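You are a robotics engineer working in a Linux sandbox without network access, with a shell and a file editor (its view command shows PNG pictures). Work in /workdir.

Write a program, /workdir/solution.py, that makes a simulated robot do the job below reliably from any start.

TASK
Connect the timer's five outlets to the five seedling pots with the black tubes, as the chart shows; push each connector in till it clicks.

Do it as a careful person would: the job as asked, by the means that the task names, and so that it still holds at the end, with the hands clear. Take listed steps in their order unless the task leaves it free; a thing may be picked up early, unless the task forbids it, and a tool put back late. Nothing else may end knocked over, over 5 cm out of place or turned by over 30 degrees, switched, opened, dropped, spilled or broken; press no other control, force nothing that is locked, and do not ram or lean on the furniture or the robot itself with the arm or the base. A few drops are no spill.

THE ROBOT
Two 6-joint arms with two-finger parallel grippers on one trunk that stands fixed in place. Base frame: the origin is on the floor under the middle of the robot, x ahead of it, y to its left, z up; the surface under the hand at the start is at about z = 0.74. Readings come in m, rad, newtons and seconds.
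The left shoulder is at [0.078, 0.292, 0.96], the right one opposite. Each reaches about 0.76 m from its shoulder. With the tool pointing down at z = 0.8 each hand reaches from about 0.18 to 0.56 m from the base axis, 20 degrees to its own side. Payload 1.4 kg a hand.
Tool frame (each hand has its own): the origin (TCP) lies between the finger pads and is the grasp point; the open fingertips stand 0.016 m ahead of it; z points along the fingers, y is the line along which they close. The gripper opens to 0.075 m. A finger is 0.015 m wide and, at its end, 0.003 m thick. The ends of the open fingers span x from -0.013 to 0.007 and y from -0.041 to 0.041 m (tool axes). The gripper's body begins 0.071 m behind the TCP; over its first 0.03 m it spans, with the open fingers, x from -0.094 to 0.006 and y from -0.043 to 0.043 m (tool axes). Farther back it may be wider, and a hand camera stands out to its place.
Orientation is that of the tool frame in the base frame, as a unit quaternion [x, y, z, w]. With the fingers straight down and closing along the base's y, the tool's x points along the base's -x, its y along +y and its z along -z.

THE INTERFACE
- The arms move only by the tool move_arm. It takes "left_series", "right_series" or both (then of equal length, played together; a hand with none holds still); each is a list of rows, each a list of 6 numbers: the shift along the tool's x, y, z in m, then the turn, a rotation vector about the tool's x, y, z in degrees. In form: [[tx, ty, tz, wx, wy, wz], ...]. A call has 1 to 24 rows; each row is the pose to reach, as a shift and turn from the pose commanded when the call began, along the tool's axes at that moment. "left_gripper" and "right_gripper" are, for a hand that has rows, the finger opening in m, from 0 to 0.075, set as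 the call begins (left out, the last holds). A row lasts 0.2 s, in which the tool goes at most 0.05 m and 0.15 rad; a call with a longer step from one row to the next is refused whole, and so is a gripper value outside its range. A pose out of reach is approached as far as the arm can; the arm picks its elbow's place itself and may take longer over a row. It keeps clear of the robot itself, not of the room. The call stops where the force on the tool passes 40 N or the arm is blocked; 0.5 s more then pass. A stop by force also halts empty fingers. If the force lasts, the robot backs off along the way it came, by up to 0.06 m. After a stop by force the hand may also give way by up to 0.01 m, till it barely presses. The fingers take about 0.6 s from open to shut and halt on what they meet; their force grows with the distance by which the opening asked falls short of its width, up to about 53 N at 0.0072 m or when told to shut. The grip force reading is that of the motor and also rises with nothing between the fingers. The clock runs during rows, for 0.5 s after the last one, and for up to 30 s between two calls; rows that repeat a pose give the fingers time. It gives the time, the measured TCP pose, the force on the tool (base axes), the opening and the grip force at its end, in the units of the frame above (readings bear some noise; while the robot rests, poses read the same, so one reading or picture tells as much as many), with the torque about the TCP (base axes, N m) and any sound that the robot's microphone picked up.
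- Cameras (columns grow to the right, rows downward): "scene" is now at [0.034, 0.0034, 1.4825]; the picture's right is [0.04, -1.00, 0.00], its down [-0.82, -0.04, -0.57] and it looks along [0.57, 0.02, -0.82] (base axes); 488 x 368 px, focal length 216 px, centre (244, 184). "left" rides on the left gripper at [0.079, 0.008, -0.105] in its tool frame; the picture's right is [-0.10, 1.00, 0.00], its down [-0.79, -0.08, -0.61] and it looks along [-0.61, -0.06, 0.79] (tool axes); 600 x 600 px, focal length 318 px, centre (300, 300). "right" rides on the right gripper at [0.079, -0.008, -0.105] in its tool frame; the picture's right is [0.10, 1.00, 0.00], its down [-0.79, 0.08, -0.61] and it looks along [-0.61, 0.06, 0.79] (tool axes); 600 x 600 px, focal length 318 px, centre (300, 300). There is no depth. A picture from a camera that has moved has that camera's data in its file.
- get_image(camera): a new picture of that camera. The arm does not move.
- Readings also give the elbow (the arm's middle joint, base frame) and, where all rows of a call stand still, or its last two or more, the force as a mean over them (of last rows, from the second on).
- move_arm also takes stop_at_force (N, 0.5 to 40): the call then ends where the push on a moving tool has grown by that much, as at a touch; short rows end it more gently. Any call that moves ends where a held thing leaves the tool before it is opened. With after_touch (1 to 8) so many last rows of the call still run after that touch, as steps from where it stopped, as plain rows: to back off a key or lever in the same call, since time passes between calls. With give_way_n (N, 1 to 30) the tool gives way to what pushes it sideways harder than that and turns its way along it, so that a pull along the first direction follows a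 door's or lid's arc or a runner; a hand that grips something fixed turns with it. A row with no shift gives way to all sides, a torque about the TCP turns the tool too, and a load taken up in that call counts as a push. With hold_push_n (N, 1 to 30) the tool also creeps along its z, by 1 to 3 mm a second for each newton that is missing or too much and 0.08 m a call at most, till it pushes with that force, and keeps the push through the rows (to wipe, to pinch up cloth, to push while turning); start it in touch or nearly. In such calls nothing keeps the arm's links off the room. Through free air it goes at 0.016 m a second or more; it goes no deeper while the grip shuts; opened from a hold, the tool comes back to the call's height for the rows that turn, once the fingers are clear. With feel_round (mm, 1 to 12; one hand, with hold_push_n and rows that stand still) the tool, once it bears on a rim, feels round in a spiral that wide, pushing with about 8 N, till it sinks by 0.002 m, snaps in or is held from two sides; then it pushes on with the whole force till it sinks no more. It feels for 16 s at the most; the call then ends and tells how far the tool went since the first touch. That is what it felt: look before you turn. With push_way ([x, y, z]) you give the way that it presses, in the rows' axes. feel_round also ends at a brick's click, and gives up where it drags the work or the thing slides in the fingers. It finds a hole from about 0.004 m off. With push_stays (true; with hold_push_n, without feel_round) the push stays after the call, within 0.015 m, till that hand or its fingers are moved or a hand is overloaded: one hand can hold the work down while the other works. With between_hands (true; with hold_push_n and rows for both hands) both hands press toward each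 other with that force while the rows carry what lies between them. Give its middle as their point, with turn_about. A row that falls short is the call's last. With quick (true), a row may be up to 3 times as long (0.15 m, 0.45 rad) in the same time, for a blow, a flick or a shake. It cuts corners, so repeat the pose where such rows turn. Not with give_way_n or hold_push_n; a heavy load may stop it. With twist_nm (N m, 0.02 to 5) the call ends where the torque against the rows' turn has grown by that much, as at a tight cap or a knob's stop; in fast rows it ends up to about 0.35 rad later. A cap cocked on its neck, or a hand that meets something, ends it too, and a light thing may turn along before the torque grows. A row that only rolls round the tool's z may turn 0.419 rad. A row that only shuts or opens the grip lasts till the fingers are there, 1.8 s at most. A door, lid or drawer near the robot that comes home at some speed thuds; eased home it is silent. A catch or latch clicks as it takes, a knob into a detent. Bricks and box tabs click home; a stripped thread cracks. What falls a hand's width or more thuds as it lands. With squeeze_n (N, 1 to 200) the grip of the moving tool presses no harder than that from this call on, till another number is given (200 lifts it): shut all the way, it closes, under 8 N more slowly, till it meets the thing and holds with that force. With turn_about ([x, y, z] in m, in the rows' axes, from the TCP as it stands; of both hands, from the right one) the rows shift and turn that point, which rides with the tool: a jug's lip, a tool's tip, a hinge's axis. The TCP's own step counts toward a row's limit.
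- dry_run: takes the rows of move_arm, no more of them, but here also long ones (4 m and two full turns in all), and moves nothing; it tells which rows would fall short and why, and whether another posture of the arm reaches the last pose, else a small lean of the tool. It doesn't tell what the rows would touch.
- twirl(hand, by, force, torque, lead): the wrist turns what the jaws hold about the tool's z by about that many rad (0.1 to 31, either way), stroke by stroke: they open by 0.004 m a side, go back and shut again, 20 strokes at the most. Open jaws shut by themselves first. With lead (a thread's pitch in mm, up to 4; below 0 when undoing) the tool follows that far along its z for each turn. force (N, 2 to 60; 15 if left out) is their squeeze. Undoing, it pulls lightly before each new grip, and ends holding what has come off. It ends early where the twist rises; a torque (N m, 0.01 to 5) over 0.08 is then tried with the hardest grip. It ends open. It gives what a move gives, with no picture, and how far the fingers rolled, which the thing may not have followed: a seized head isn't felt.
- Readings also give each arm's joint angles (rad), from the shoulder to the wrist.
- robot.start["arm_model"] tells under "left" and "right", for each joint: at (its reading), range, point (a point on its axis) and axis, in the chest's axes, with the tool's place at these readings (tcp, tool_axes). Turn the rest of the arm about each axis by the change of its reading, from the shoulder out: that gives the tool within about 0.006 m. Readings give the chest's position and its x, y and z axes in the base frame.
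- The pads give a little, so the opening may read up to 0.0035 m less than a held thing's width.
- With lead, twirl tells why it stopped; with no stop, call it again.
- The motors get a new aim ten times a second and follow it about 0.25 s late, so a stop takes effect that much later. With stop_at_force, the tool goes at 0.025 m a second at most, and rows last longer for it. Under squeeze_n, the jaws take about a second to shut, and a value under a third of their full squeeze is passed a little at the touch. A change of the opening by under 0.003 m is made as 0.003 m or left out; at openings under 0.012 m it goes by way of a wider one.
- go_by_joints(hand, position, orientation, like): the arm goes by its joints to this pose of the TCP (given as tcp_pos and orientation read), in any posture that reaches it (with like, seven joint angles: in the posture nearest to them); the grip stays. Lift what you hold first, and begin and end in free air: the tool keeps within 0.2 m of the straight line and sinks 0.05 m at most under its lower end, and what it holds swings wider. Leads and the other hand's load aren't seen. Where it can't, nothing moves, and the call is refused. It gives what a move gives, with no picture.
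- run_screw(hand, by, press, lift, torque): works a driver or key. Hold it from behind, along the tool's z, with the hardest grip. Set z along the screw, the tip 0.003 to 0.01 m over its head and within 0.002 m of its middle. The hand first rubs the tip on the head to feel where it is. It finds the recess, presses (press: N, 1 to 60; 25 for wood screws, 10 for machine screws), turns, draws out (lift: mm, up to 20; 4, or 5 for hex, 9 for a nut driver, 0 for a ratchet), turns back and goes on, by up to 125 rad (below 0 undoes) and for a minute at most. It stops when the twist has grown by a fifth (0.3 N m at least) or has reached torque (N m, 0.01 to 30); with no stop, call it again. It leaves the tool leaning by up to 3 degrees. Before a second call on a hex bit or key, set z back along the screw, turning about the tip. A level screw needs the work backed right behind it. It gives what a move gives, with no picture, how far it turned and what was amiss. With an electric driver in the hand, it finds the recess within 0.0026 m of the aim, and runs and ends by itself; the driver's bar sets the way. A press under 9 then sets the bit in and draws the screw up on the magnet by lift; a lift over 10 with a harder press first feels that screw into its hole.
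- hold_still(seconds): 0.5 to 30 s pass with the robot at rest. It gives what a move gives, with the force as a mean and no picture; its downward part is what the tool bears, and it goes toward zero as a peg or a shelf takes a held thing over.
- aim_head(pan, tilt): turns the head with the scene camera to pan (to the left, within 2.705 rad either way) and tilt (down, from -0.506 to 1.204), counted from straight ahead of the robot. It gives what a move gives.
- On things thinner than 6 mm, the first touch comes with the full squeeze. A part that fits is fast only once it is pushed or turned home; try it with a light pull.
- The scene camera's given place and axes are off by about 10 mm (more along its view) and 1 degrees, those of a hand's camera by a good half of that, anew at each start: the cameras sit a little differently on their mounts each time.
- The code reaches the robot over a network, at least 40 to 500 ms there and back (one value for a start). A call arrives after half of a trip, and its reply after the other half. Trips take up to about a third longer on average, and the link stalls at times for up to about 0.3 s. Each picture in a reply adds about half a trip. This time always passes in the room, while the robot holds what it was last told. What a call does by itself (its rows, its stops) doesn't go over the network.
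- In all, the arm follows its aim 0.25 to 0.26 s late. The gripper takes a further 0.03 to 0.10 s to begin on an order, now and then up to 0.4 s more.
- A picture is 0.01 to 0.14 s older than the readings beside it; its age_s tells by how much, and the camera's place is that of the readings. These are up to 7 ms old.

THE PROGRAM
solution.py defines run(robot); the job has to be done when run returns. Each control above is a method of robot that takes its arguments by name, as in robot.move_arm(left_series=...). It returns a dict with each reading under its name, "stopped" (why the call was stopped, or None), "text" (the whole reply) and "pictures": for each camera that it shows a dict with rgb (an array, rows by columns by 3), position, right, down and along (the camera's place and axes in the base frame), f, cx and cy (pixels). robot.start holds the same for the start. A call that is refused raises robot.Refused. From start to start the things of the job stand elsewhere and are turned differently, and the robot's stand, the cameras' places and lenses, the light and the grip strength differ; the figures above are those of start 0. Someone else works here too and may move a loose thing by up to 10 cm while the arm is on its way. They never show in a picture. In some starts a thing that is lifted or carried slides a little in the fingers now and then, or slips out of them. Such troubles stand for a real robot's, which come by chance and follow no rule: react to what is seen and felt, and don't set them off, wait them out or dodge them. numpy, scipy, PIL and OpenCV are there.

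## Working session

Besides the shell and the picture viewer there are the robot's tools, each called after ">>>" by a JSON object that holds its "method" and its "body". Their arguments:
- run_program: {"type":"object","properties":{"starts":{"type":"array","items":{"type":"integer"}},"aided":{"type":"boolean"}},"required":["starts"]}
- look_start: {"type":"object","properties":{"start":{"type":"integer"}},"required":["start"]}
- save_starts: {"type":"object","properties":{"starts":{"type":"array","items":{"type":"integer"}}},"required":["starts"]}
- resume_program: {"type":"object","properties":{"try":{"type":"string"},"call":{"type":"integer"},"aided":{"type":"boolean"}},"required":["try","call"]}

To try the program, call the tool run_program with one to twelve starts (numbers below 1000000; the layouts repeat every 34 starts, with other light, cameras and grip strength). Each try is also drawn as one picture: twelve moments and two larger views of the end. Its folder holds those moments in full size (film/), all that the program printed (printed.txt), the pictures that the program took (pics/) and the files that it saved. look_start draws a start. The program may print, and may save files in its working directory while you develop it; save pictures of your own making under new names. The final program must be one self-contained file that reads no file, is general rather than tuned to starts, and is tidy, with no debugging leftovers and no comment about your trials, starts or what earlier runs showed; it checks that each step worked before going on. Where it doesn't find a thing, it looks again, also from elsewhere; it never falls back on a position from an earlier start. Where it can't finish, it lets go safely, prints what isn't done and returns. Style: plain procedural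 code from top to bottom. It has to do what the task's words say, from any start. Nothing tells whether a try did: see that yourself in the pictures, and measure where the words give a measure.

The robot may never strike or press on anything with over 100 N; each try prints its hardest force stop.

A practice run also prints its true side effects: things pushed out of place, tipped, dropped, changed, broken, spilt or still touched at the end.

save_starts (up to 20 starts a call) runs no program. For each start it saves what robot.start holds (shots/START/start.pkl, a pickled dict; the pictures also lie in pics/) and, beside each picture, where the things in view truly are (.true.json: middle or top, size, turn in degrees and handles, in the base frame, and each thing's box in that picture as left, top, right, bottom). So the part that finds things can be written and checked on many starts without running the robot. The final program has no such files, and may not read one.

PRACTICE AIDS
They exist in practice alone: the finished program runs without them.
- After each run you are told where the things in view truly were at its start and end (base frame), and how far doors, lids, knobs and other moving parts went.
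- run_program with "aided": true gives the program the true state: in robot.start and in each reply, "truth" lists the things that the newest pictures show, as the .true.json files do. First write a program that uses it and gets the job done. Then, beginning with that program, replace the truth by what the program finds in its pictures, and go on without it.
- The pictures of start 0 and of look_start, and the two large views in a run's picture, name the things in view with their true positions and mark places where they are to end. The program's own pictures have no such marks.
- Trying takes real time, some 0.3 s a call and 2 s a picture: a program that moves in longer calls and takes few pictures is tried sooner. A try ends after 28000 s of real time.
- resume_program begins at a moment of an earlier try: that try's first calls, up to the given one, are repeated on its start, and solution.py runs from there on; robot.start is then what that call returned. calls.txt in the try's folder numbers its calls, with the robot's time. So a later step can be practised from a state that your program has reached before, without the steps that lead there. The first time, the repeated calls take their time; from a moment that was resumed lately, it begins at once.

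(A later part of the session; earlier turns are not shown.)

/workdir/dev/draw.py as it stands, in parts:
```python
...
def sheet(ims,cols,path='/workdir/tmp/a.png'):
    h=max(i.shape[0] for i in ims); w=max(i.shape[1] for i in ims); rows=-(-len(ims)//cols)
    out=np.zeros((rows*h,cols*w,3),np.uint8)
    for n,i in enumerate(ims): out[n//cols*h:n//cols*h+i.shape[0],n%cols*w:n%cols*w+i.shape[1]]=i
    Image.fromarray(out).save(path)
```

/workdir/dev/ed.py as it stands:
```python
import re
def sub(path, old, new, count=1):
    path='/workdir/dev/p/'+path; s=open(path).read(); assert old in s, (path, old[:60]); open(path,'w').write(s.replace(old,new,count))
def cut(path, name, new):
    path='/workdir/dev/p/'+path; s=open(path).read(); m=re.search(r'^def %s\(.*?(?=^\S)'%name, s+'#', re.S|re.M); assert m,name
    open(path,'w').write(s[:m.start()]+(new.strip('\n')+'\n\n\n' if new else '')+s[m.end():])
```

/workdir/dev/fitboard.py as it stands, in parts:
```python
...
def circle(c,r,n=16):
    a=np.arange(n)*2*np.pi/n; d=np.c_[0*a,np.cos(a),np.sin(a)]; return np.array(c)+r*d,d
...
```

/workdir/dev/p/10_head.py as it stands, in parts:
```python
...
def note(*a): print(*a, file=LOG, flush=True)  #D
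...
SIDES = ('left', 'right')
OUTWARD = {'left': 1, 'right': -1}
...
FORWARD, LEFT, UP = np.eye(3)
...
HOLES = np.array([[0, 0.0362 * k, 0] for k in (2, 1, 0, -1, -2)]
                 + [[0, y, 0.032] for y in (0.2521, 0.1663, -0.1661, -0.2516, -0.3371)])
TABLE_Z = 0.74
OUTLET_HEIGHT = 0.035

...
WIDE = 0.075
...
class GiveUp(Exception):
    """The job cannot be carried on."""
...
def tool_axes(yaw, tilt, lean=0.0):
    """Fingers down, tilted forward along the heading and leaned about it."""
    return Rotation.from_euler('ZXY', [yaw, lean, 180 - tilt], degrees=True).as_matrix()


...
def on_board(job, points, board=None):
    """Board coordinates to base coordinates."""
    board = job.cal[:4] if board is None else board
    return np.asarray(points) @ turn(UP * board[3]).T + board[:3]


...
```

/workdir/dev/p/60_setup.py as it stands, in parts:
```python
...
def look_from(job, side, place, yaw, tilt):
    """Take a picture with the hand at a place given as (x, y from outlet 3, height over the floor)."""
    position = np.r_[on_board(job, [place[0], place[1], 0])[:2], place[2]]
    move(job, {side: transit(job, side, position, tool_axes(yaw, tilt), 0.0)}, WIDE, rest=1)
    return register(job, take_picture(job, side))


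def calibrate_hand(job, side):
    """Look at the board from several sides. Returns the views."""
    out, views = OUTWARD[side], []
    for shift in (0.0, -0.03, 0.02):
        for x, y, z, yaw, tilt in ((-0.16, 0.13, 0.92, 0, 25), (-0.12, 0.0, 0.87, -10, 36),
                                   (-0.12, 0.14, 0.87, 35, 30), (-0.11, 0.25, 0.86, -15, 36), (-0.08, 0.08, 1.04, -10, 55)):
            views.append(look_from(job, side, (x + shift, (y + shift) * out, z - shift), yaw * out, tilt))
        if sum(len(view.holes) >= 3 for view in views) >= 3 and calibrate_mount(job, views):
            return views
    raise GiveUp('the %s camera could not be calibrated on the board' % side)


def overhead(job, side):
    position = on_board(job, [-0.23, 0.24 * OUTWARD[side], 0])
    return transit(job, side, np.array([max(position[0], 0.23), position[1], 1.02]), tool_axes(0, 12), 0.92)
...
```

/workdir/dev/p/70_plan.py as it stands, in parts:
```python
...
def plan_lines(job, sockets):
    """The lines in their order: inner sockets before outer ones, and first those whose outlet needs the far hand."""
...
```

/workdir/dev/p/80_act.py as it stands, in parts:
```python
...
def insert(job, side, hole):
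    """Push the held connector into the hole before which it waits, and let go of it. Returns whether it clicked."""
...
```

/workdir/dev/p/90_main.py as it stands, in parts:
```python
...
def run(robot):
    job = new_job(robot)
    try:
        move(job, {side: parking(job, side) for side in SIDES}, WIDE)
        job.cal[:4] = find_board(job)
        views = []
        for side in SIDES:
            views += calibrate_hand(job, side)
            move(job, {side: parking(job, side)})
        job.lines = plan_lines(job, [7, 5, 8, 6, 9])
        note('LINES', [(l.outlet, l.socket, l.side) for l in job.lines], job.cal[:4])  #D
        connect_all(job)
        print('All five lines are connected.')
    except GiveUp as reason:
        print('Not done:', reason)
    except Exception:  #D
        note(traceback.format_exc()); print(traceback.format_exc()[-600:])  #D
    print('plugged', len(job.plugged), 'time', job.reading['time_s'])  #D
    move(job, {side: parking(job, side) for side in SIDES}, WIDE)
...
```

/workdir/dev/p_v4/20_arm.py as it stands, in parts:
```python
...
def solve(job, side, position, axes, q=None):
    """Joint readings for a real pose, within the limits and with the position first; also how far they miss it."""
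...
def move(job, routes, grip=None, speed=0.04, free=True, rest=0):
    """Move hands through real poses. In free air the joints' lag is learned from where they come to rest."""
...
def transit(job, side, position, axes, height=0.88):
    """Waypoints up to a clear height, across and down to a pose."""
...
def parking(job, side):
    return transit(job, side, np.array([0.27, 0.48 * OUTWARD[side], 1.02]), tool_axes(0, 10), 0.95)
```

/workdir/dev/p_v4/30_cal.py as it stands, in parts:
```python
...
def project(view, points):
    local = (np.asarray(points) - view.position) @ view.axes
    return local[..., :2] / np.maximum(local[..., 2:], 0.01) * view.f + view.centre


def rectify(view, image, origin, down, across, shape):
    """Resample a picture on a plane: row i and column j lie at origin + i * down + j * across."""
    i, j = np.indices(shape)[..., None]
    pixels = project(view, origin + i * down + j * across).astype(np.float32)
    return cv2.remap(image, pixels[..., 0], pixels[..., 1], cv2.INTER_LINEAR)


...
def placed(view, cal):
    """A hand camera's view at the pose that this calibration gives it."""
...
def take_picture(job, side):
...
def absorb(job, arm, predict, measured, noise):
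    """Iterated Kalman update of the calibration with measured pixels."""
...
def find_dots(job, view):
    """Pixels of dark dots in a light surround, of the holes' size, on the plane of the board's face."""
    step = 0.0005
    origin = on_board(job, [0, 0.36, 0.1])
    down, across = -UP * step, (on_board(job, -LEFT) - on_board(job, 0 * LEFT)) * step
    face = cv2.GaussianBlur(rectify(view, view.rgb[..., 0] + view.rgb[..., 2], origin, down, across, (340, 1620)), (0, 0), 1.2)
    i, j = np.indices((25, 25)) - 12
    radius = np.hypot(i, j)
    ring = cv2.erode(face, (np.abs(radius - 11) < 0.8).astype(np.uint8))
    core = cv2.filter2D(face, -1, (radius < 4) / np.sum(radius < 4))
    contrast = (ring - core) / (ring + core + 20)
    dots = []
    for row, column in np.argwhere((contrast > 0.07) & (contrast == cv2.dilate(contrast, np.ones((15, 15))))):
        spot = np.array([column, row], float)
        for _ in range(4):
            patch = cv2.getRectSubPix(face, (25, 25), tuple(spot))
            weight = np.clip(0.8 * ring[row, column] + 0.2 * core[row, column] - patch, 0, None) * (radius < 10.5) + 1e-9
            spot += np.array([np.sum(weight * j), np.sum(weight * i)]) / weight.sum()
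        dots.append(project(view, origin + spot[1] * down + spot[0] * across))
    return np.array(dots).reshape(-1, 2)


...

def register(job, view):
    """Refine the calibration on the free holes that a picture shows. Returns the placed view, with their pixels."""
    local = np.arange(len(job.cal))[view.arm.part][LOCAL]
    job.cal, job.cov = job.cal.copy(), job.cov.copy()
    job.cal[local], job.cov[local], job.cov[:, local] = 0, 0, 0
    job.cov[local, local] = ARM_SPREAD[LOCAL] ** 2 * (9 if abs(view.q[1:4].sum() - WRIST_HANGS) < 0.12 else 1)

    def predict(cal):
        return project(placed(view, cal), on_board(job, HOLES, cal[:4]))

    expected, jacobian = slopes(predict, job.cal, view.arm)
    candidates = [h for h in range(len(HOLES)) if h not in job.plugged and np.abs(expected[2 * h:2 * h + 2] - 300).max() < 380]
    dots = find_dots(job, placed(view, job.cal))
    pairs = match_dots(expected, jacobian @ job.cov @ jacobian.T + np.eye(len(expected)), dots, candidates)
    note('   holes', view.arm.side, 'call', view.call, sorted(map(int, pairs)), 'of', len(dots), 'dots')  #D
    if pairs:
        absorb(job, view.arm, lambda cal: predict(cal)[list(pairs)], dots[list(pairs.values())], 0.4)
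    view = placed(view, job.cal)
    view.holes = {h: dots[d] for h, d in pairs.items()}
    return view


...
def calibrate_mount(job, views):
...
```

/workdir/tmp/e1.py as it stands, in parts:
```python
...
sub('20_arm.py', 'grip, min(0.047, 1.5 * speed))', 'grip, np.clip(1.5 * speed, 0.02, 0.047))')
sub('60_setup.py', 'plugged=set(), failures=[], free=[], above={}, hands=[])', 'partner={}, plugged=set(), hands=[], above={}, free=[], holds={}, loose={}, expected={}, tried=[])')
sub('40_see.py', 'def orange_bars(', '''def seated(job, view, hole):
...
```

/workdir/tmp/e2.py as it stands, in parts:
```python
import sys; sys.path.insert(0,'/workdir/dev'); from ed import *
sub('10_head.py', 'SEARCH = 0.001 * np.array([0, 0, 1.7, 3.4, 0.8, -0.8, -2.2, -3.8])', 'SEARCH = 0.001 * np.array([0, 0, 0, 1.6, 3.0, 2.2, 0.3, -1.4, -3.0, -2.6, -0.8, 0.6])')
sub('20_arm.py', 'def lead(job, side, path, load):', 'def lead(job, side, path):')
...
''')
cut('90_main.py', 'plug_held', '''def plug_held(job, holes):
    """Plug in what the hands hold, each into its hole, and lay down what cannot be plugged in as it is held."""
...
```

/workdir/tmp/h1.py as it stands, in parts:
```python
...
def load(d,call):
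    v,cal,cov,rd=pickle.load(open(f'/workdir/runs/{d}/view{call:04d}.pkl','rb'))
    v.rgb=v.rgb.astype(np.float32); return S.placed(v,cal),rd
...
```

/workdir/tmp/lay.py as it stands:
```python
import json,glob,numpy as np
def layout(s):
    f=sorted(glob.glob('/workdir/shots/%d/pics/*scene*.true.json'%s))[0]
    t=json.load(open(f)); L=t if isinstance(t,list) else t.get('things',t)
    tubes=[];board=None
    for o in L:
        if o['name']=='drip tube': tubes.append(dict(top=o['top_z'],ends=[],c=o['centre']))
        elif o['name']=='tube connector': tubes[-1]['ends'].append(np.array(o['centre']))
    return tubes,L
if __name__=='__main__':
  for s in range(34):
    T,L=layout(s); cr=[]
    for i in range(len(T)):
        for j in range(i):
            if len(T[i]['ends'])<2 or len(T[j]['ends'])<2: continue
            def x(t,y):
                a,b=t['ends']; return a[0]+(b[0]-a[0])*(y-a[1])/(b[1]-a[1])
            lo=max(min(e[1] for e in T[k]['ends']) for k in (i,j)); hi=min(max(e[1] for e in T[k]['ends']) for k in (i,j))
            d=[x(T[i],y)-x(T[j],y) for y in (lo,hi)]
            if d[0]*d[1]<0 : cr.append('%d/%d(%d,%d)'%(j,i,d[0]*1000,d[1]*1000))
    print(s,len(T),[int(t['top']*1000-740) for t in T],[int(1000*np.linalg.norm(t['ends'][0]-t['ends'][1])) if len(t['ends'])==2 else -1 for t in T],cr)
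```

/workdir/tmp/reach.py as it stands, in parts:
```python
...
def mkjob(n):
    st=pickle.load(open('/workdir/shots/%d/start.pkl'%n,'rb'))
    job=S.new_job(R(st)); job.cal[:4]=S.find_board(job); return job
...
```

View /workdir/tmp/a.png

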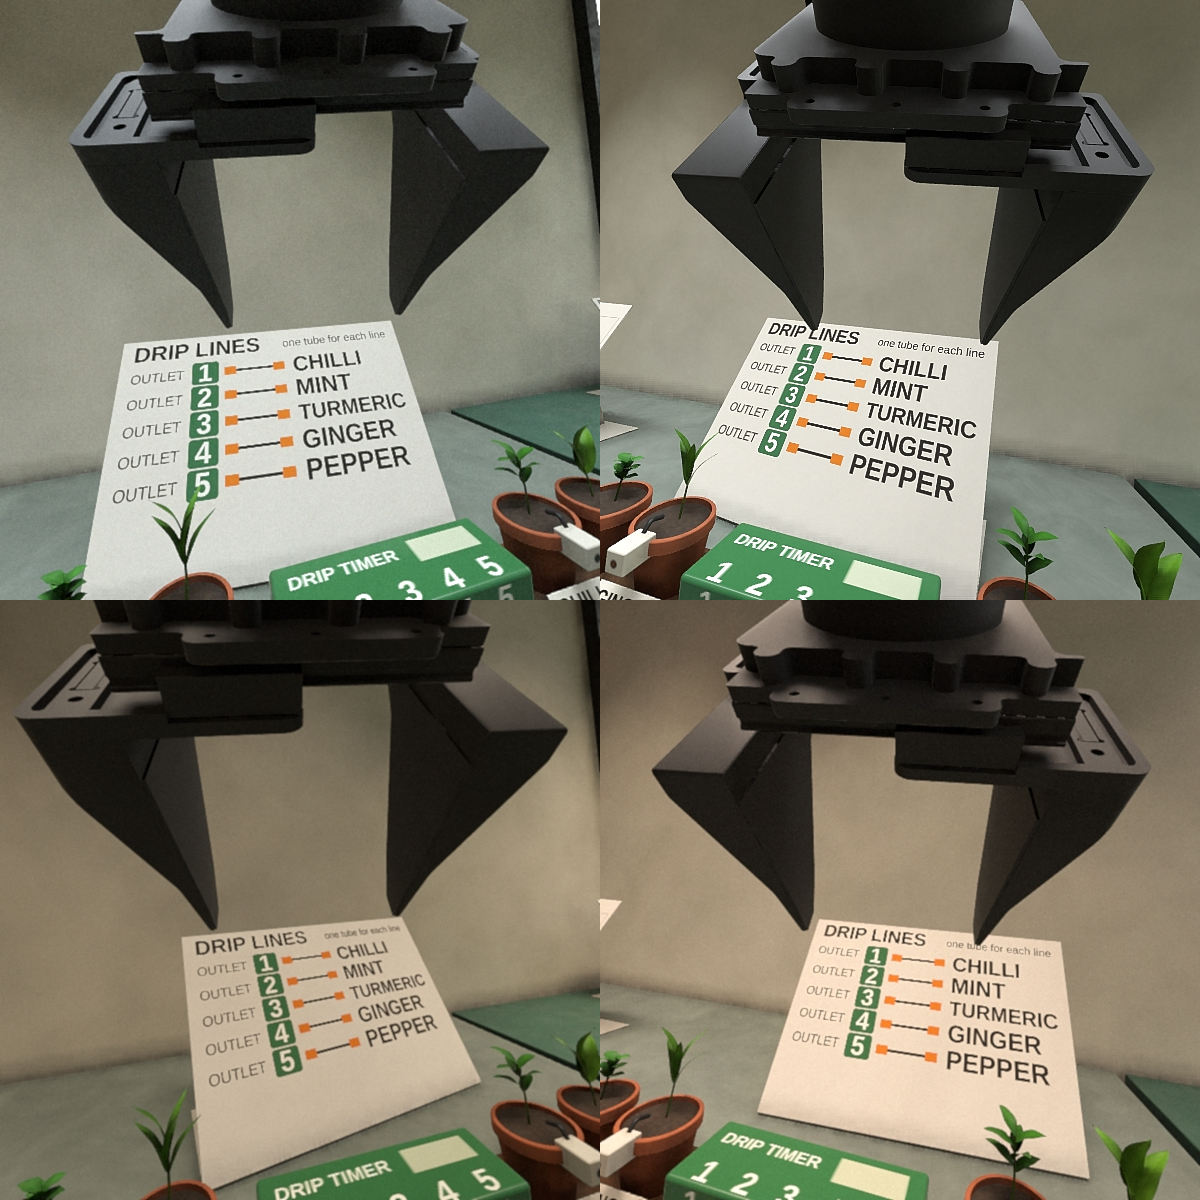

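```bash
cd /workdir; cat > tmp/lab.py <<'E'
import sys; sys.path.insert(0,'/workdir/dev')
from draw import *
import glob,os
def calviews(run):
    have=sorted(int(f[-8:-4]) for f in glob.glob('/workdir/runs/%s/view*.pkl'%run))
    data=[pickle.load(open('/workdir/runs/%s/view%04d.pkl'%(run,c),'rb')) for c in have[:11]]
    cal=data[-1][1]
    views=[]
    for v,_,_,_ in data[:10]:
        v.rgb=v.rgb.astype(np.float32); views.append(S.placed(v,cal))
    return NS(cal=cal),views
if __name__=='__main__':
    ims=[]
    for run in sys.argv[1:]:
        job,views=calviews(run)
        for v in views:
            for h in range(5,10):
                step=0.0005; up=np.array([np.cos(0.95),0,np.sin(0.95)])
                o=S.on_board(job,np.array([0.012,S.HOLES[h,1]+0.045,-0.0124])+0.02*up)
                ims.append(np.clip(S.rectify(v,v.rgb,o,-step*up,-step*S.LEFT,(80,180)),0,255).astype(np.uint8))
    sheet(ims,5)
E
python3 tmp/lab.py 023_start31
```

```text
(no output)
```

View /workdir/tmp/a.png

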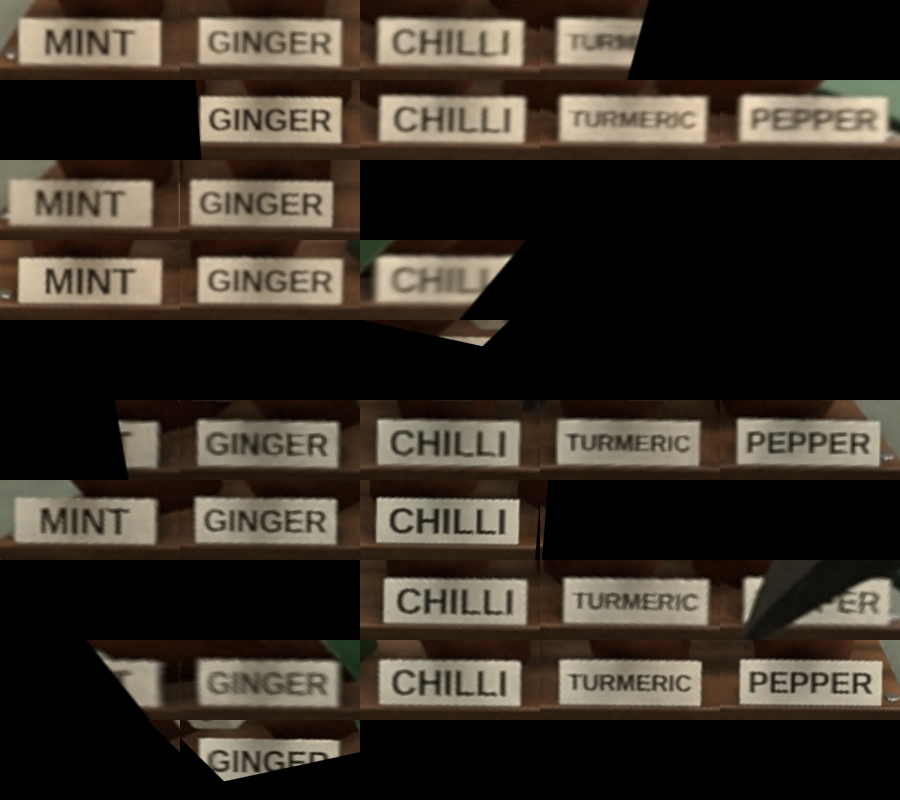

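```bash
cd /workdir; cat > dev/p/50_chart.py <<'E'
# ---------------------------------------------------------------- reading the chart

def find_marks(face):
    """The chart's orange squares in an upright picture: two columns of five, or None."""
    tint = cv2.GaussianBlur((face[..., 0] - face[..., 2]) / (face[..., 0] + face[..., 2] + 20), (0, 0), 2)
    ring = np.abs(np.hypot(*(np.indices((25, 25)) - 12)) - 11) < 0.8
    contrast = cv2.blur(tint, (5, 5)) - cv2.dilate(tint, ring.astype(np.uint8))
    dots = np.argwhere((contrast > 0.1) & (contrast == cv2.dilate(contrast, np.ones((13, 13)))))[:, ::-1].astype(float)
    for dot in dots:
        patch = cv2.getRectSubPix(tint, (17, 17), tuple(dot))
        weight = np.clip(patch - 0.5 * (patch.min() + patch[8, 8]), 1e-9, None)
        dot += np.sum(weight * (np.indices((17, 17))[::-1] - 8), axis=(1, 2)) / weight.sum()
    columns = []
    for top, bottom in itertools.permutations(dots, 2):
        misses = np.linalg.norm(dots - np.linspace(top, bottom, 5)[:, None], axis=2)
        if (bottom - top)[1] > 2 * abs(bottom - top)[0] and misses.min(1).max() < 0.05 * (bottom - top)[1]:
            columns.append(dots[misses.argmin(1)])
    return np.vstack(sorted(columns, key=lambda column: column[0, 0])) if len(columns) == 2 else None


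def chart_words(job, view):
    """Pictures of the words in the chart's five rows, cut to their ink; none if the view doesn't show the chart well."""
    step, pitch = 0.0008, 40
    face = rectify(view, view.rgb, on_board(job, [0.2, 0.4, 0.3]), -UP * step, -LEFT * step, (350, 1000))
    marks = find_marks(face)
    if marks is None:
        return []
    grid = pitch * np.array([[x, row + 0.5] for x in (-2.4, -0.3) for row in range(5)])
    sheet = cv2.warpPerspective(face[..., 1], cv2.findHomography(marks, grid)[0], (int(4.7 * pitch), 5 * pitch))
    words = []
    for band in np.split(sheet, 5):
        ink = (band < np.mean(np.percentile(band, [2, 70]))).astype(np.uint8)
        x, y, width, height = cv2.connectedComponentsWithStats(ink)[2][1:, :4].T
        letters = (y > 0) & (y + height < pitch) & (x > 0) & (x + width < band.shape[1]) & (height > 0.4 * pitch)
        if not letters.any():
            return []
        rows, columns = (slice(low[letters].min() - 1, (low + size)[letters].max() + 1) for low, size in ((y, height), (x, width)))
        words.append(band[rows, columns])
    return words


def label_strip(job, views, socket):
    """The label under a socket as each of the views shows it, one below the other."""
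    step = 0.0006
    corner = on_board(job, LABEL + HOLES[socket, 1] * LEFT + 0.042 * LEFT + 0.015 * LABEL_UP)
    return np.vstack([rectify(view, view.rgb[..., 1], corner, -step * LABEL_UP, -step * LEFT, (50, 140)) for view in views])


def likeness(word, strip):
    """How well a word from the chart, at the size that suits best, matches a label."""
    sizes = [(width, round(width * stretch * word.shape[0] / word.shape[1])) for width in range(60, 122, 2) for stretch in (0.9, 1.1)]
    return max(cv2.matchTemplate(strip, cv2.resize(word, size, interpolation=cv2.INTER_AREA), cv2.TM_CCOEFF_NORMED).max() for size in sizes)


def read_chart(job, views):
    """The socket for each outlet, by matching the chart's words with the labels; None if that is in doubt."""
    strips, scores = [label_strip(job, views, socket) for socket in range(5, 10)], np.zeros((5, 5))
    for view in views:
        for row, word in enumerate(chart_words(job, view)):
            scores[row] = np.maximum(scores[row], [likeness(word, strip) for strip in strips])
    rows, labels = linear_sum_assignment(-scores)
    sure = (scores[rows, labels] > 0.75) & (scores[rows, labels] > np.sort(scores)[:, -2] + 0.08)
    note('CHART', labels + 5, scores[rows, labels].round(2), np.sort(scores)[:, -2].round(2))  #D
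    return labels + 5 if sure.sum() >= 4 else None


E
python3 - <<'E'
import sys; sys.path.insert(0,'/workdir/dev')
from ed import *
sub('10_head.py',"TABLE_Z = 0.74\n","LABEL, LABEL_UP = np.array([0.012, 0, -0.0124]), np.array([0.582, 0, 0.813])  # the labels lean below the sockets\nTABLE_Z = 0.74\n")
E
cat > tmp/ch.py <<'E'
import sys,time; sys.path.insert(0,'/workdir/tmp')
from lab import *
ims=[]
for d in sorted(glob.glob('/workdir/runs/%s'%sys.argv[1])):
    run=d.split('/')[-1]
    try: job,views=calviews(run)
    except Exception as e: print(run,'skip',repr(e)[:50]); continue
    if len(views)<10: continue
    t=time.time(); ws=[S.chart_words(job,v) for v in views]
    print(run,[k for k,w in enumerate(ws) if w],end=' '); r=S.read_chart(job,views)
    if r is None or list(r)!=[7,5,8,6,9]: print('  BAD',r)
    for w in ws:
        for x in w: ims.append(np.repeat(x.astype(np.uint8)[...,None],3,2))
print(time.time()-t)
sheet(ims[:200],5)
E
python3 tmp/ch.py '02*'
```

```text
020_start0 [4, 9] CHART [7 5 8 6 9] [0.9  0.92 0.85 0.86 0.91] [0.51 0.42 0.51 0.5  0.47]
020_start1 [1, 4, 9] CHART [7 5 8 6 9] [0.92 0.93 0.85 0.89 0.91] [0.52 0.44 0.52 0.52 0.43]
020_start16 [4, 9] CHART [7 5 8 6 9] [0.92 0.91 0.88 0.87 0.92] [0.49 0.45 0.51 0.47 0.39]
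020_start2 [4, 5, 8, 9] CHART [7 5 8 6 9] [0.93 0.91 0.89 0.88 0.92] [0.54 0.48 0.55 0.51 0.53]
020_start3 [1, 4, 5, 8, 9] CHART [7 5 8 6 9] [0.95 0.93 0.86 0.92 0.89] [0.5  0.47 0.54 0.52 0.54]
020_start5 [4, 9] CHART [7 5 8 6 9] [0.93 0.93 0.9  0.91 0.92] [0.52 0.47 0.52 0.53 0.48]
021_start0 [4, 9] CHART [7 5 8 6 9] [0.9  0.93 0.86 0.87 0.91] [0.49 0.45 0.5  0.5  0.44]
021_start2 [4, 8, 9] CHART [7 5 8 6 9] [0.93 0.91 0.87 0.85 0.92] [0.51 0.46 0.54 0.53 0.52]
021_start5 [4, 9] CHART [7 5 8 6 9] [0.93 0.93 0.91 0.91 0.92] [0.52 0.46 0.52 0.53 0.46]
022_start2 skip IndexError('list index out of range')
023_start0 [4, 9] CHART [7 5 8 6 9] [0.9  0.92 0.86 0.89 0.92] [0.49 0.44 0.51 0.51 0.43]
023_start12 [4, 9] CHART [7 5 8 6 9] [0.91 0.92 0.82 0.84 0.89] [0.46 0.43 0.51 0.45 0.36]
023_start2 [4, 5, 8, 9] CHART [7 5 8 6 9] [0.94 0.92 0.91 0.85 0.92] [0.56 0.46 0.55 0.52 0.53]
023_start23 [1, 4, 8, 9] CHART [7 5 8 6 9] [0.89 0.91 0.82 0.85 0.89] [0.71 0.48 0.51 0.46 0.53]
023_start31 [1, 4, 9] CHART [7 5 8 6 9] [0.92 0.94 0.91 0.87 0.88] [0.51 0.51 0.52 0.51 0.4 ]
023_start5 [4, 9] CHART [7 5 8 6 9] [0.94 0.92 0.86 0.9  0.93] [0.5  0.45 0.52 0.53 0.47]
2.947045087814331
```

View /workdir/tmp/a.png

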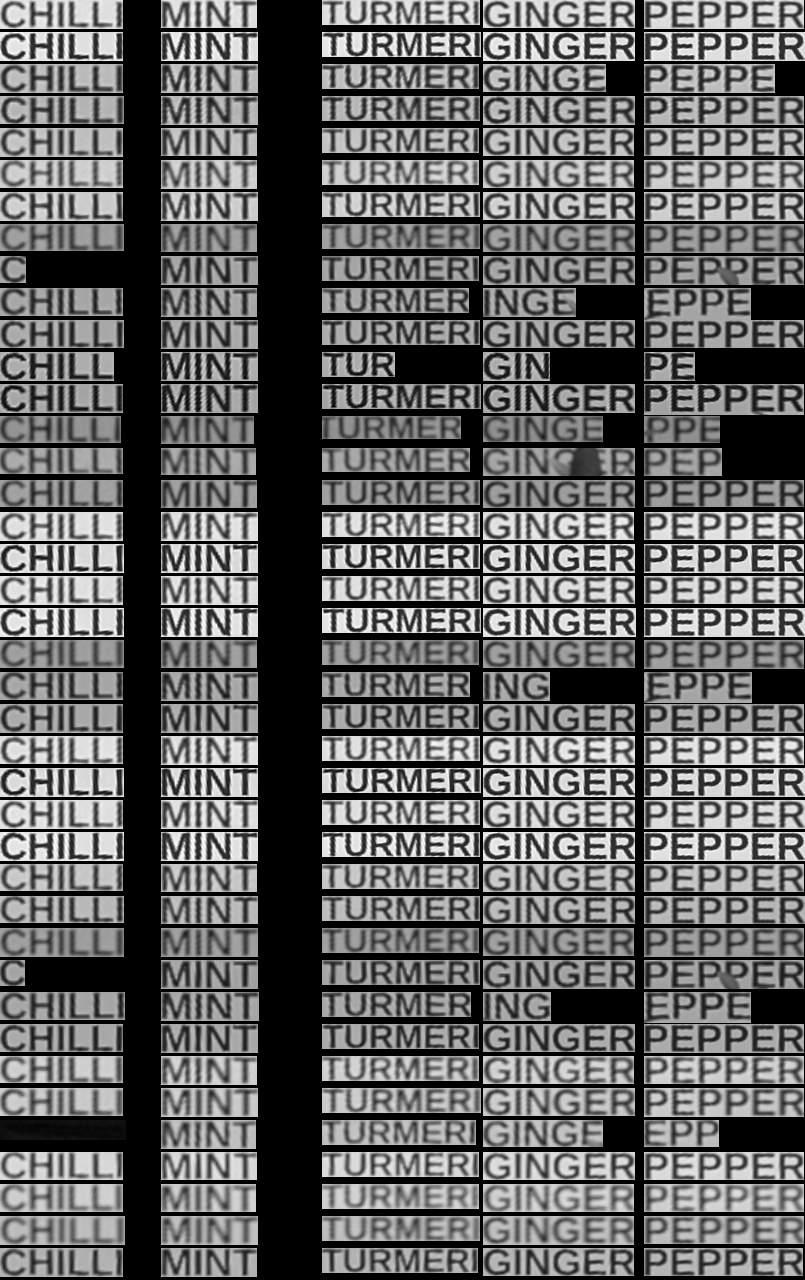

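```bash
cd /workdir; python3 - <<'E'
import sys; sys.path.insert(0,'/workdir/dev')
from ed import *
sub('50_chart.py',"(int(4.7 * pitch), 5 * pitch)","(int(5.1 * pitch), 5 * pitch)")
cut('50_chart.py','read_chart','''
def match_chart(job, chart, views):
    """The socket for each outlet, by matching the words in a view of the chart with the labels; None if that is in doubt."""
    words = chart_words(job, chart)
    if not words:
        return None
    strips = [label_strip(job, views, socket) for socket in range(5, 10)]
    scores = np.array([[likeness(word, strip) for strip in strips] for word in words])
    rows, labels = linear_sum_assignment(-scores)
    sure = scores[rows, labels] > np.maximum(0.72, np.sort(scores)[:, -2] + 0.15)
    note('CHART', labels + 5, scores[rows, labels].round(2), np.sort(scores)[:, -2].round(2))  #D
    return labels + 5 if sure.sum() >= 4 else None


def read_chart(job, views):
    """Read the chart in the views at hand, the highest first, and failing that in new ones."""
    for chart in sorted(views, key=lambda view: -view.position[2]):
        sockets = match_chart(job, chart, views)
        if sockets is not None:
            return sockets
    for (y, yaw), side in itertools.product(((0.0, 0), (0.17, -20), (0.17, 5)), SIDES):
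        out = OUTWARD[side]
        views = views + [look_from(job, side, (-0.14, (y + 0.08) * out, 0.9), yaw * out, 30),
                         look_from(job, side, (-0.12, y * out, 1.06), yaw * out, 58)]
        move(job, {side: parking(job, side)})
        sockets = match_chart(job, views[-1], views)
        if sockets is not None:
            return sockets
    raise GiveUp('the chart could not be read')
''')
sub('90_main.py',"job.lines = plan_lines(job, [7, 5, 8, 6, 9])","job.lines = plan_lines(job, read_chart(job, views))")
E
sed -i 's/    if r is None/    if r is None/' tmp/ch.py
cat > tmp/ch.py <<'E'
import sys,time; sys.path.insert(0,'/workdir/tmp')
from lab import *
S.note=lambda *a: print(*[str(x).replace(' ','').replace('0.','.') if i==1 else (x.min() if i==2 else x.max() if i==3 else '') for i,x in enumerate(a)],end=' | ')
seen=set()
for d in sorted(glob.glob('/workdir/runs/%s'%sys.argv[1]))[::-1]:
    run=d.split('/')[-1]
    if run[4:] in seen: continue
    try: job,views=calviews(run)
    except Exception as e: continue
    if len(views)<10: continue
    seen.add(run[4:]); print(run,end=' ')
    for k in (4,9):
        r=S.match_chart(job,views[k],views)
        if r is None or list(r)!=[7,5,8,6,9]: print('  BAD',k,r,end='')
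    print()
E
python3 tmp/ch.py '0*'
```

```text
023_start5  [75869] 0.86 0.53 |  [75869] 0.86 0.52 | 
023_start31  [75869] 0.86 0.53 |  [75869] 0.85 0.49 | 
023_start23  [75869] 0.8 0.46 |  [75869] 0.79 0.47 | 
023_start2  [75869] 0.85 0.51 |  [75869] 0.84 0.51 | 
023_start12  [75869] 0.81 0.46 |  [75869] 0.8 0.46 | 
023_start0  [75869] 0.86 0.49 |  [75869] 0.84 0.51 | 
020_start3  [75869] 0.87 0.5 |  [75869] 0.83 0.52 | 
020_start16  [75869] 0.87 0.49 |  [75869] 0.84 0.47 | 
020_start1  [75869] 0.85 0.52 |  [75869] 0.84 0.51 | 
018_start9  [75869] 0.82 0.5 |  [75869] 0.85 0.5 | 
018_start8  [75869] 0.81 0.49 |  [75869] 0.82 0.49 | 
018_start6  [75869] 0.84 0.48 |  [75869] 0.83 0.48 | 
018_start4  [76958] 0.21 0.63 |   BAD 4 None [76895] 0.21 0.42 |   BAD 9 None
018_start20  [75869] 0.76 0.48 |  [75869] 0.73 0.49 | 
018_start18  [75869] 0.75 0.46 |  [75869] 0.83 0.49 | 
018_start11  [75869] 0.82 0.48 |  [75869] 0.8 0.48 | 
015_start7  [75869] 0.84 0.47 |  [75869] 0.83 0.47 | 
015_start27  [75869] 0.69 0.47 |  [75869] 0.72 0.48 | 
015_start26  [75869] 0.83 0.51 |  [75869] 0.84 0.51 | 
015_start24  [75869] 0.82 0.45 |  [75869] 0.83 0.47 | 
015_start21  [75869] 0.82 0.53 |  [75869] 0.81 0.53 | 
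015_start19  [75869] 0.85 0.52 |  [75869] 0.86 0.51 | 
015_start13  [75869] 0.86 0.52 |  [75869] 0.88 0.52 | 
014_start33   BAD 4 None  BAD 9 None
014_start10   BAD 4 None  BAD 9 None
```

```bash
cd /workdir; cat > tmp/elb.py <<'E'
import sys; sys.path.insert(0,'/workdir/tmp')
from reach import *
for n in range(34):
    job=mkjob(n); row=[]
    for h in range(10):
        p,a=S.on_board(job,S.HOLES[h]+[-0.02,0,0.005]),S.tool_axes(0,S.TILT)
        e=[]
        for s in S.SIDES:
            q,m=S.solve(job,s,p,a); e.append('%.2f'%q[2] if m<0.002 else '--')
        row.append('/'.join(e))
    print(n,job.cal[:2].round(3),' '.join(row[:5]),'|',' '.join(r.split('/')[k>=2] for k,r in enumerate(row[5:])))
E
python3 tmp/elb.py
```

```text
0 [0.53 0.08] 1.86/-- 1.78/0.45 1.68/0.87 1.55/1.14 1.41/1.34 | 1.98 1.96 1.67 1.87 1.97Traceback (most recent call last):
  File "/workdir/tmp/elb.py", line 4, in <module>
    job=mkjob(n); row=[]
  File "/workdir/tmp/reach.py", line 11, in mkjob
    job=S.new_job(R(st)); job.cal[:4]=S.find_board(job); return job
                                      ~~~~~~~~~~~~^^^^^
  File "sol", line 468, in find_board
sol.GiveUp: the timer was not found
```

```bash
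cd /workdir; python3 tmp/lab.py 018_start4; grep -v moved runs/018_start4/log.txt | head -32 | cut -c1-150; ls runs/014_start33 | head -20 | tr '\n' ' '
```

```text
board score 0.63360065 0.538 -0.016000000000000014
   holes left call 5 [5, 6] of 14 dots
   absorbed 2 points, rms px 0.01 local [ 0.  -0.   0.1 -0.  -0.1  0. ]
   holes left call 7 [] of 12 dots
   holes left call 9 [] of 5 dots
   holes left call 11 [1, 2, 3, 4] of 15 dots
   absorbed 4 points, rms px 0.3 local [-0.4  0.2 -0.8 -2.   0.8  0.9]
   holes left call 13 [] of 0 dots
   holes left call 15 [3, 4, 5] of 18 dots
   absorbed 3 points, rms px 0.83 local [-0.1 -0.2 -2.   0.4  2.8 -1.9]
   holes left call 17 [] of 13 dots
   holes left call 19 [] of 8 dots
   holes left call 21 [1, 2, 3, 4] of 17 dots
   absorbed 4 points, rms px 0.49 local [ 0.2 -0.9  1.4 -7.7 -1.3  2.7]
   holes left call 23 [] of 0 dots
   tips [198.3027 278.     389.1907 260.5   ] [256.4619 178.5957 494.9989 154.834 ]
   absorbed 2 points, rms px 0.12 local [-0.  0.  0. -0. -0. -0.]
   holes right call 26 [0, 2, 3, 4, 5, 6, 8, 9] of 14 dots
   absorbed 8 points, rms px 0.04 local [-0.1  0.2  0.  -0.3 -0.  -0.3]
   holes right call 28 [0, 1, 2, 3, 4, 5, 6] of 14 dots
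   absorbed 7 points, rms px 0.05 local [ 0.8  0.2  0.2 -1.3 -0.6 -0.4]
   holes right call 30 [2, 3, 4, 7, 8] of 9 dots
   absorbed 5 points, rms px 0.07 local [-0.9  0.2  0.2  0.7  0.3  0.5]
   holes right call 32 [0, 1, 2, 3, 4, 7, 8, 9] of 15 dots
   absorbed 8 points, rms px 0.05 local [-0.3  0.5  0.1 -0.5  0.1  0.7]
   holes right call 34 [] of 0 dots
   tips [206.0335 252.5    389.8676 268.25  ] [206.8555 259.3638 386.1184 275.3014]
   absorbed 2 points, rms px 0.11 local [ 0.  0.  0.  0. -0. -0.]
   holes left call 37 [] of 12 dots
   holes right call 38 [0, 1, 2, 3, 6, 7, 8, 9] of 13 dots
   absorbed 8 points, rms px 0.06 local [-0.2 -0.5  0.7  1.2 -0.8 -0.9]
SURVEY 12 plugged set() ['(-168 287 4 y92 c0.11)', '(-151 169 4 y83 c0.26)', '(-253 209 7 y91 c0.11)', '(-204 -271 1 y-86 c0.07)', '(-80 190 1 y92 c0.
calls.txt film film.png keep.pkl log.txt pics printed.txt solution.py view0005.pkl view0007.pkl view0009.pkl view0011.pkl view0013.pkl view0015.pkl view0017.pkl view0019.pkl view0021.pkl view0024.pkl view0026.pkl view0028.pkl 
```

View /workdir/tmp/a.png

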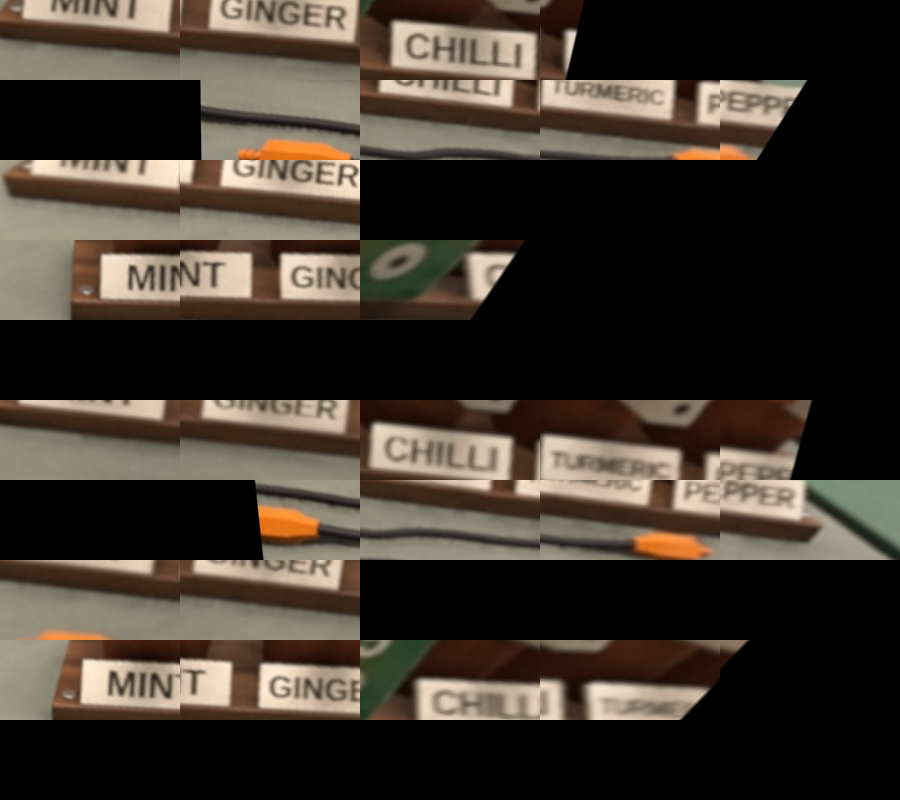

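```bash
cd /workdir; cat > tmp/c1.py <<'E'
import sys; sys.path.insert(0,'/workdir/dev')
from draw import *
run,calls=sys.argv[1],map(int,sys.argv[2:]); ims=[]
for c in calls:
    v,cal,cov,rd=pickle.load(open('/workdir/runs/%s/view%04d.pkl'%(run,c),'rb')); im=v.rgb.copy(); v.rgb=v.rgb.astype(np.float32)
    job=NS(cal=cal,cov=cov); p=S.placed(v,cal)
    print(cal[:4])
    for d in S.find_dots(job,p): cv2.circle(im,tuple(map(int,d.round())),6,(255,0,0))
    for d in S.project(p,S.on_board(job,S.HOLES)): cv2.circle(im,tuple(map(int,d.round())),3,(0,255,255))
    ims.append(np.ascontiguousarray(im[::-1,::-1]))
sheet(ims,2)
E
python3 tmp/c1.py 018_start4 5 26
```

```text
[ 0.538 -0.016  0.775  0.   ]
[ 0.4879  0.0261  0.7741 -0.0518]
```

View /workdir/tmp/a.png

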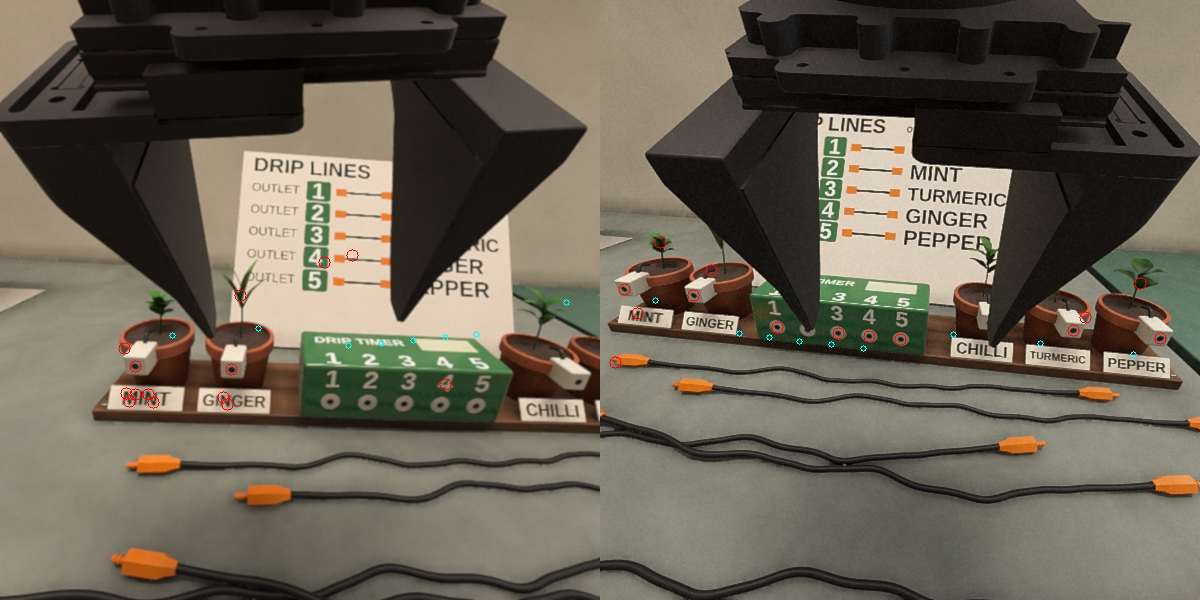

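```bash
cd /workdir; python3 - <<'E'
import sys; sys.path.insert(0,'/workdir/dev')
from ed import *
sub('30_cal.py',"origin = on_board(job, [0, 0.36, 0.1])","origin = on_board(job, [0, 0.42, 0.16])")
sub('30_cal.py',"(340, 1620)","(640, 1840)")
sub('30_cal.py',"def register(job, view):","def register(job, view, least=1):")
sub('30_cal.py','''    if pairs:
        absorb(job, view.arm, lambda''','''    pairs = pairs if len(pairs) >= least else {}
    if pairs:
        absorb(job, view.arm, lambda''')
cut('60_setup.py','look_from','''
def look_from(job, side, place, yaw, tilt, least=3):
    """Take a picture with the hand at a place given as (x, y from outlet 3, height over the floor)."""
    position = np.r_[on_board(job, [place[0], place[1], 0])[:2], place[2]]
    move(job, {side: transit(job, side, position, tool_axes(yaw, tilt), 0.0)}, WIDE, rest=1)
    return register(job, take_picture(job, side), least)
''')
cut('60_setup.py','calibrate_hand','''
def calibrate_hand(job, side):
    """Look at the board from several sides, and begin afresh from other places if the views don't agree. Returns the views."""
    out, prior = OUTWARD[side], (job.cal, job.cov)
    for shift in (0.0, -0.03, 0.02):
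        (job.cal, job.cov), views = prior, []
        for x, y, z, yaw, tilt in ((-0.16, 0.13, 0.92, 0, 25), (-0.12, 0.0, 0.87, -10, 36), (-0.12, 0.14, 0.87, 35, 30),
                                   (-0.11, 0.25, 0.86, -15, 36), (-0.08, 0.08, 1.04, -10, 55)):
            least = 3 if any(view.holes for view in views) else 5
            views.append(look_from(job, side, (x + shift, (y + shift) * out, z - shift), yaw * out, tilt, least))
        if sum(len(view.holes) >= 4 for view in views) >= 3 and calibrate_mount(job, views):
            return views
    raise GiveUp('the %s camera could not be calibrated on the board' % side)
''')
E
cat > tmp/recal.py <<'E'
import sys,time; sys.path.insert(0,'/workdir/tmp')
from lab import *
S.note=lambda *a:None
seen=set()
for d in sorted(glob.glob('/workdir/runs/%s'%sys.argv[1]))[::-1]:
    run=d.split('/')[-1]
    if run[4:] in seen or run<'015': continue
    have=sorted(int(f[-8:-4]) for f in glob.glob(d+'/view*.pkl'))
    if len(have)<10 or have[0]>9: continue
    seen.add(run[4:])
    data=[pickle.load(open(d+'/view%04d.pkl'%c,'rb')) for c in have[:10]]
    job=NS(cal=data[0][1],cov=data[0][2],plugged=set()); out=[]; got={}
    for v,_,_,rd in data:
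        v.rgb=v.rgb.astype(np.float32); s=v.arm.side
        e=S.project(S.placed(v,job.cal),S.on_board(job,S.HOLES))
        p=S.register(job,v,3 if got.get(s) else 5)
        out.append('%d'%len(p.holes)+('' if got.get(s) or not p.holes else '(%d)'%max(np.linalg.norm(e[h]-x) for h,x in p.holes.items())))
        got[s]=got.get(s) or bool(p.holes)
    print(run,' '.join(out),job.cal[:4].round(3))
E
python3 tmp/recal.py '0*'
```

```text
023_start5 8(30) 9 4 8 0 9(24) 8 4 9 0 [ 0.506 -0.063  0.775 -0.003]
023_start31 8(24) 9 4 7 0 9(14) 8 5 9 0 [ 0.46  -0.016  0.775 -0.022]
023_start23 7(53) 9 4 7 0 9(10) 8 4 8 0 [ 0.498 -0.008  0.775  0.007]
023_start2 8(15) 9 4 7 0 9(12) 8 4 9 0 [ 0.459 -0.064  0.775 -0.009]
023_start12 7(38) 8 4 7 0 7(42) 8 4 9 0 [ 0.489  0.135  0.775 -0.008]
023_start0 8(22) 9 4 7 0 9(21) 8 4 8 0 [0.493 0.094 0.775 0.009]
020_start3 8(26) 9 4 7 0 9(9) 8 4 8 0 [0.501 0.097 0.775 0.017]
020_start16 8(8) 9 5 8 0 7(37) 8 4 9 0 [ 0.548  0.087  0.775 -0.009]
020_start1 8(22) 9 4 7 0 9(32) 8 5 9 0 [0.511 0.041 0.775 0.002]
018_start9 8(3) 9 4 8 0 9(18) 8 4 9 0 [ 0.451 -0.014  0.775 -0.013]
018_start8 8(11) 9 4 8 0 9(27) 8 4 9 0 [ 0.493 -0.016  0.775 -0.016]
018_start6 8(26) 9 4 7 0 9(29) 8 4 8 0 [0.46  0.099 0.775 0.019]
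018_start4 8(80) 8 4 7 0 9 8 6 8 0 [ 0.534 -0.015  0.775 -0.007]
018_start20 8(37) 9 4 7 0 9(36) 8 4 8 0 [0.456 0.047 0.775 0.015]
018_start18 8(20) 9 5 7 0 9(18) 8 4 8 0 [0.553 0.15  0.775 0.022]
018_start11 8(26) 9 4 7 0 9(28) 8 4 9 0 [ 0.494 -0.06   0.775 -0.002]
015_start7 5(41) 9 4 7 0 7(30) 8 4 8 0 [ 0.48  -0.011  0.775 -0.008]
015_start27 7(34) 9 4 7 0 9(49) 8 5 8 0 [0.557 0.107 0.775 0.031]
015_start26 8(17) 9 5 8 0 9(23) 8 4 8 0 [0.512 0.042 0.775 0.009]
015_start24 8(4) 9 4 7 0 8(28) 8 4 8 0 [0.447 0.141 0.775 0.002]
015_start21 8(28) 9 4 7 0 9(19) 8 5 9 0 [ 0.454 -0.061  0.775 -0.009]
015_start19 7(29) 9 4 8 0 9(21) 8 5 9 0 [ 0.445 -0.01   0.775 -0.003]
015_start13 8(13) 9 5 7 0 8(28) 8 4 8 0 [ 0.454  0.042  0.775 -0.001]
```

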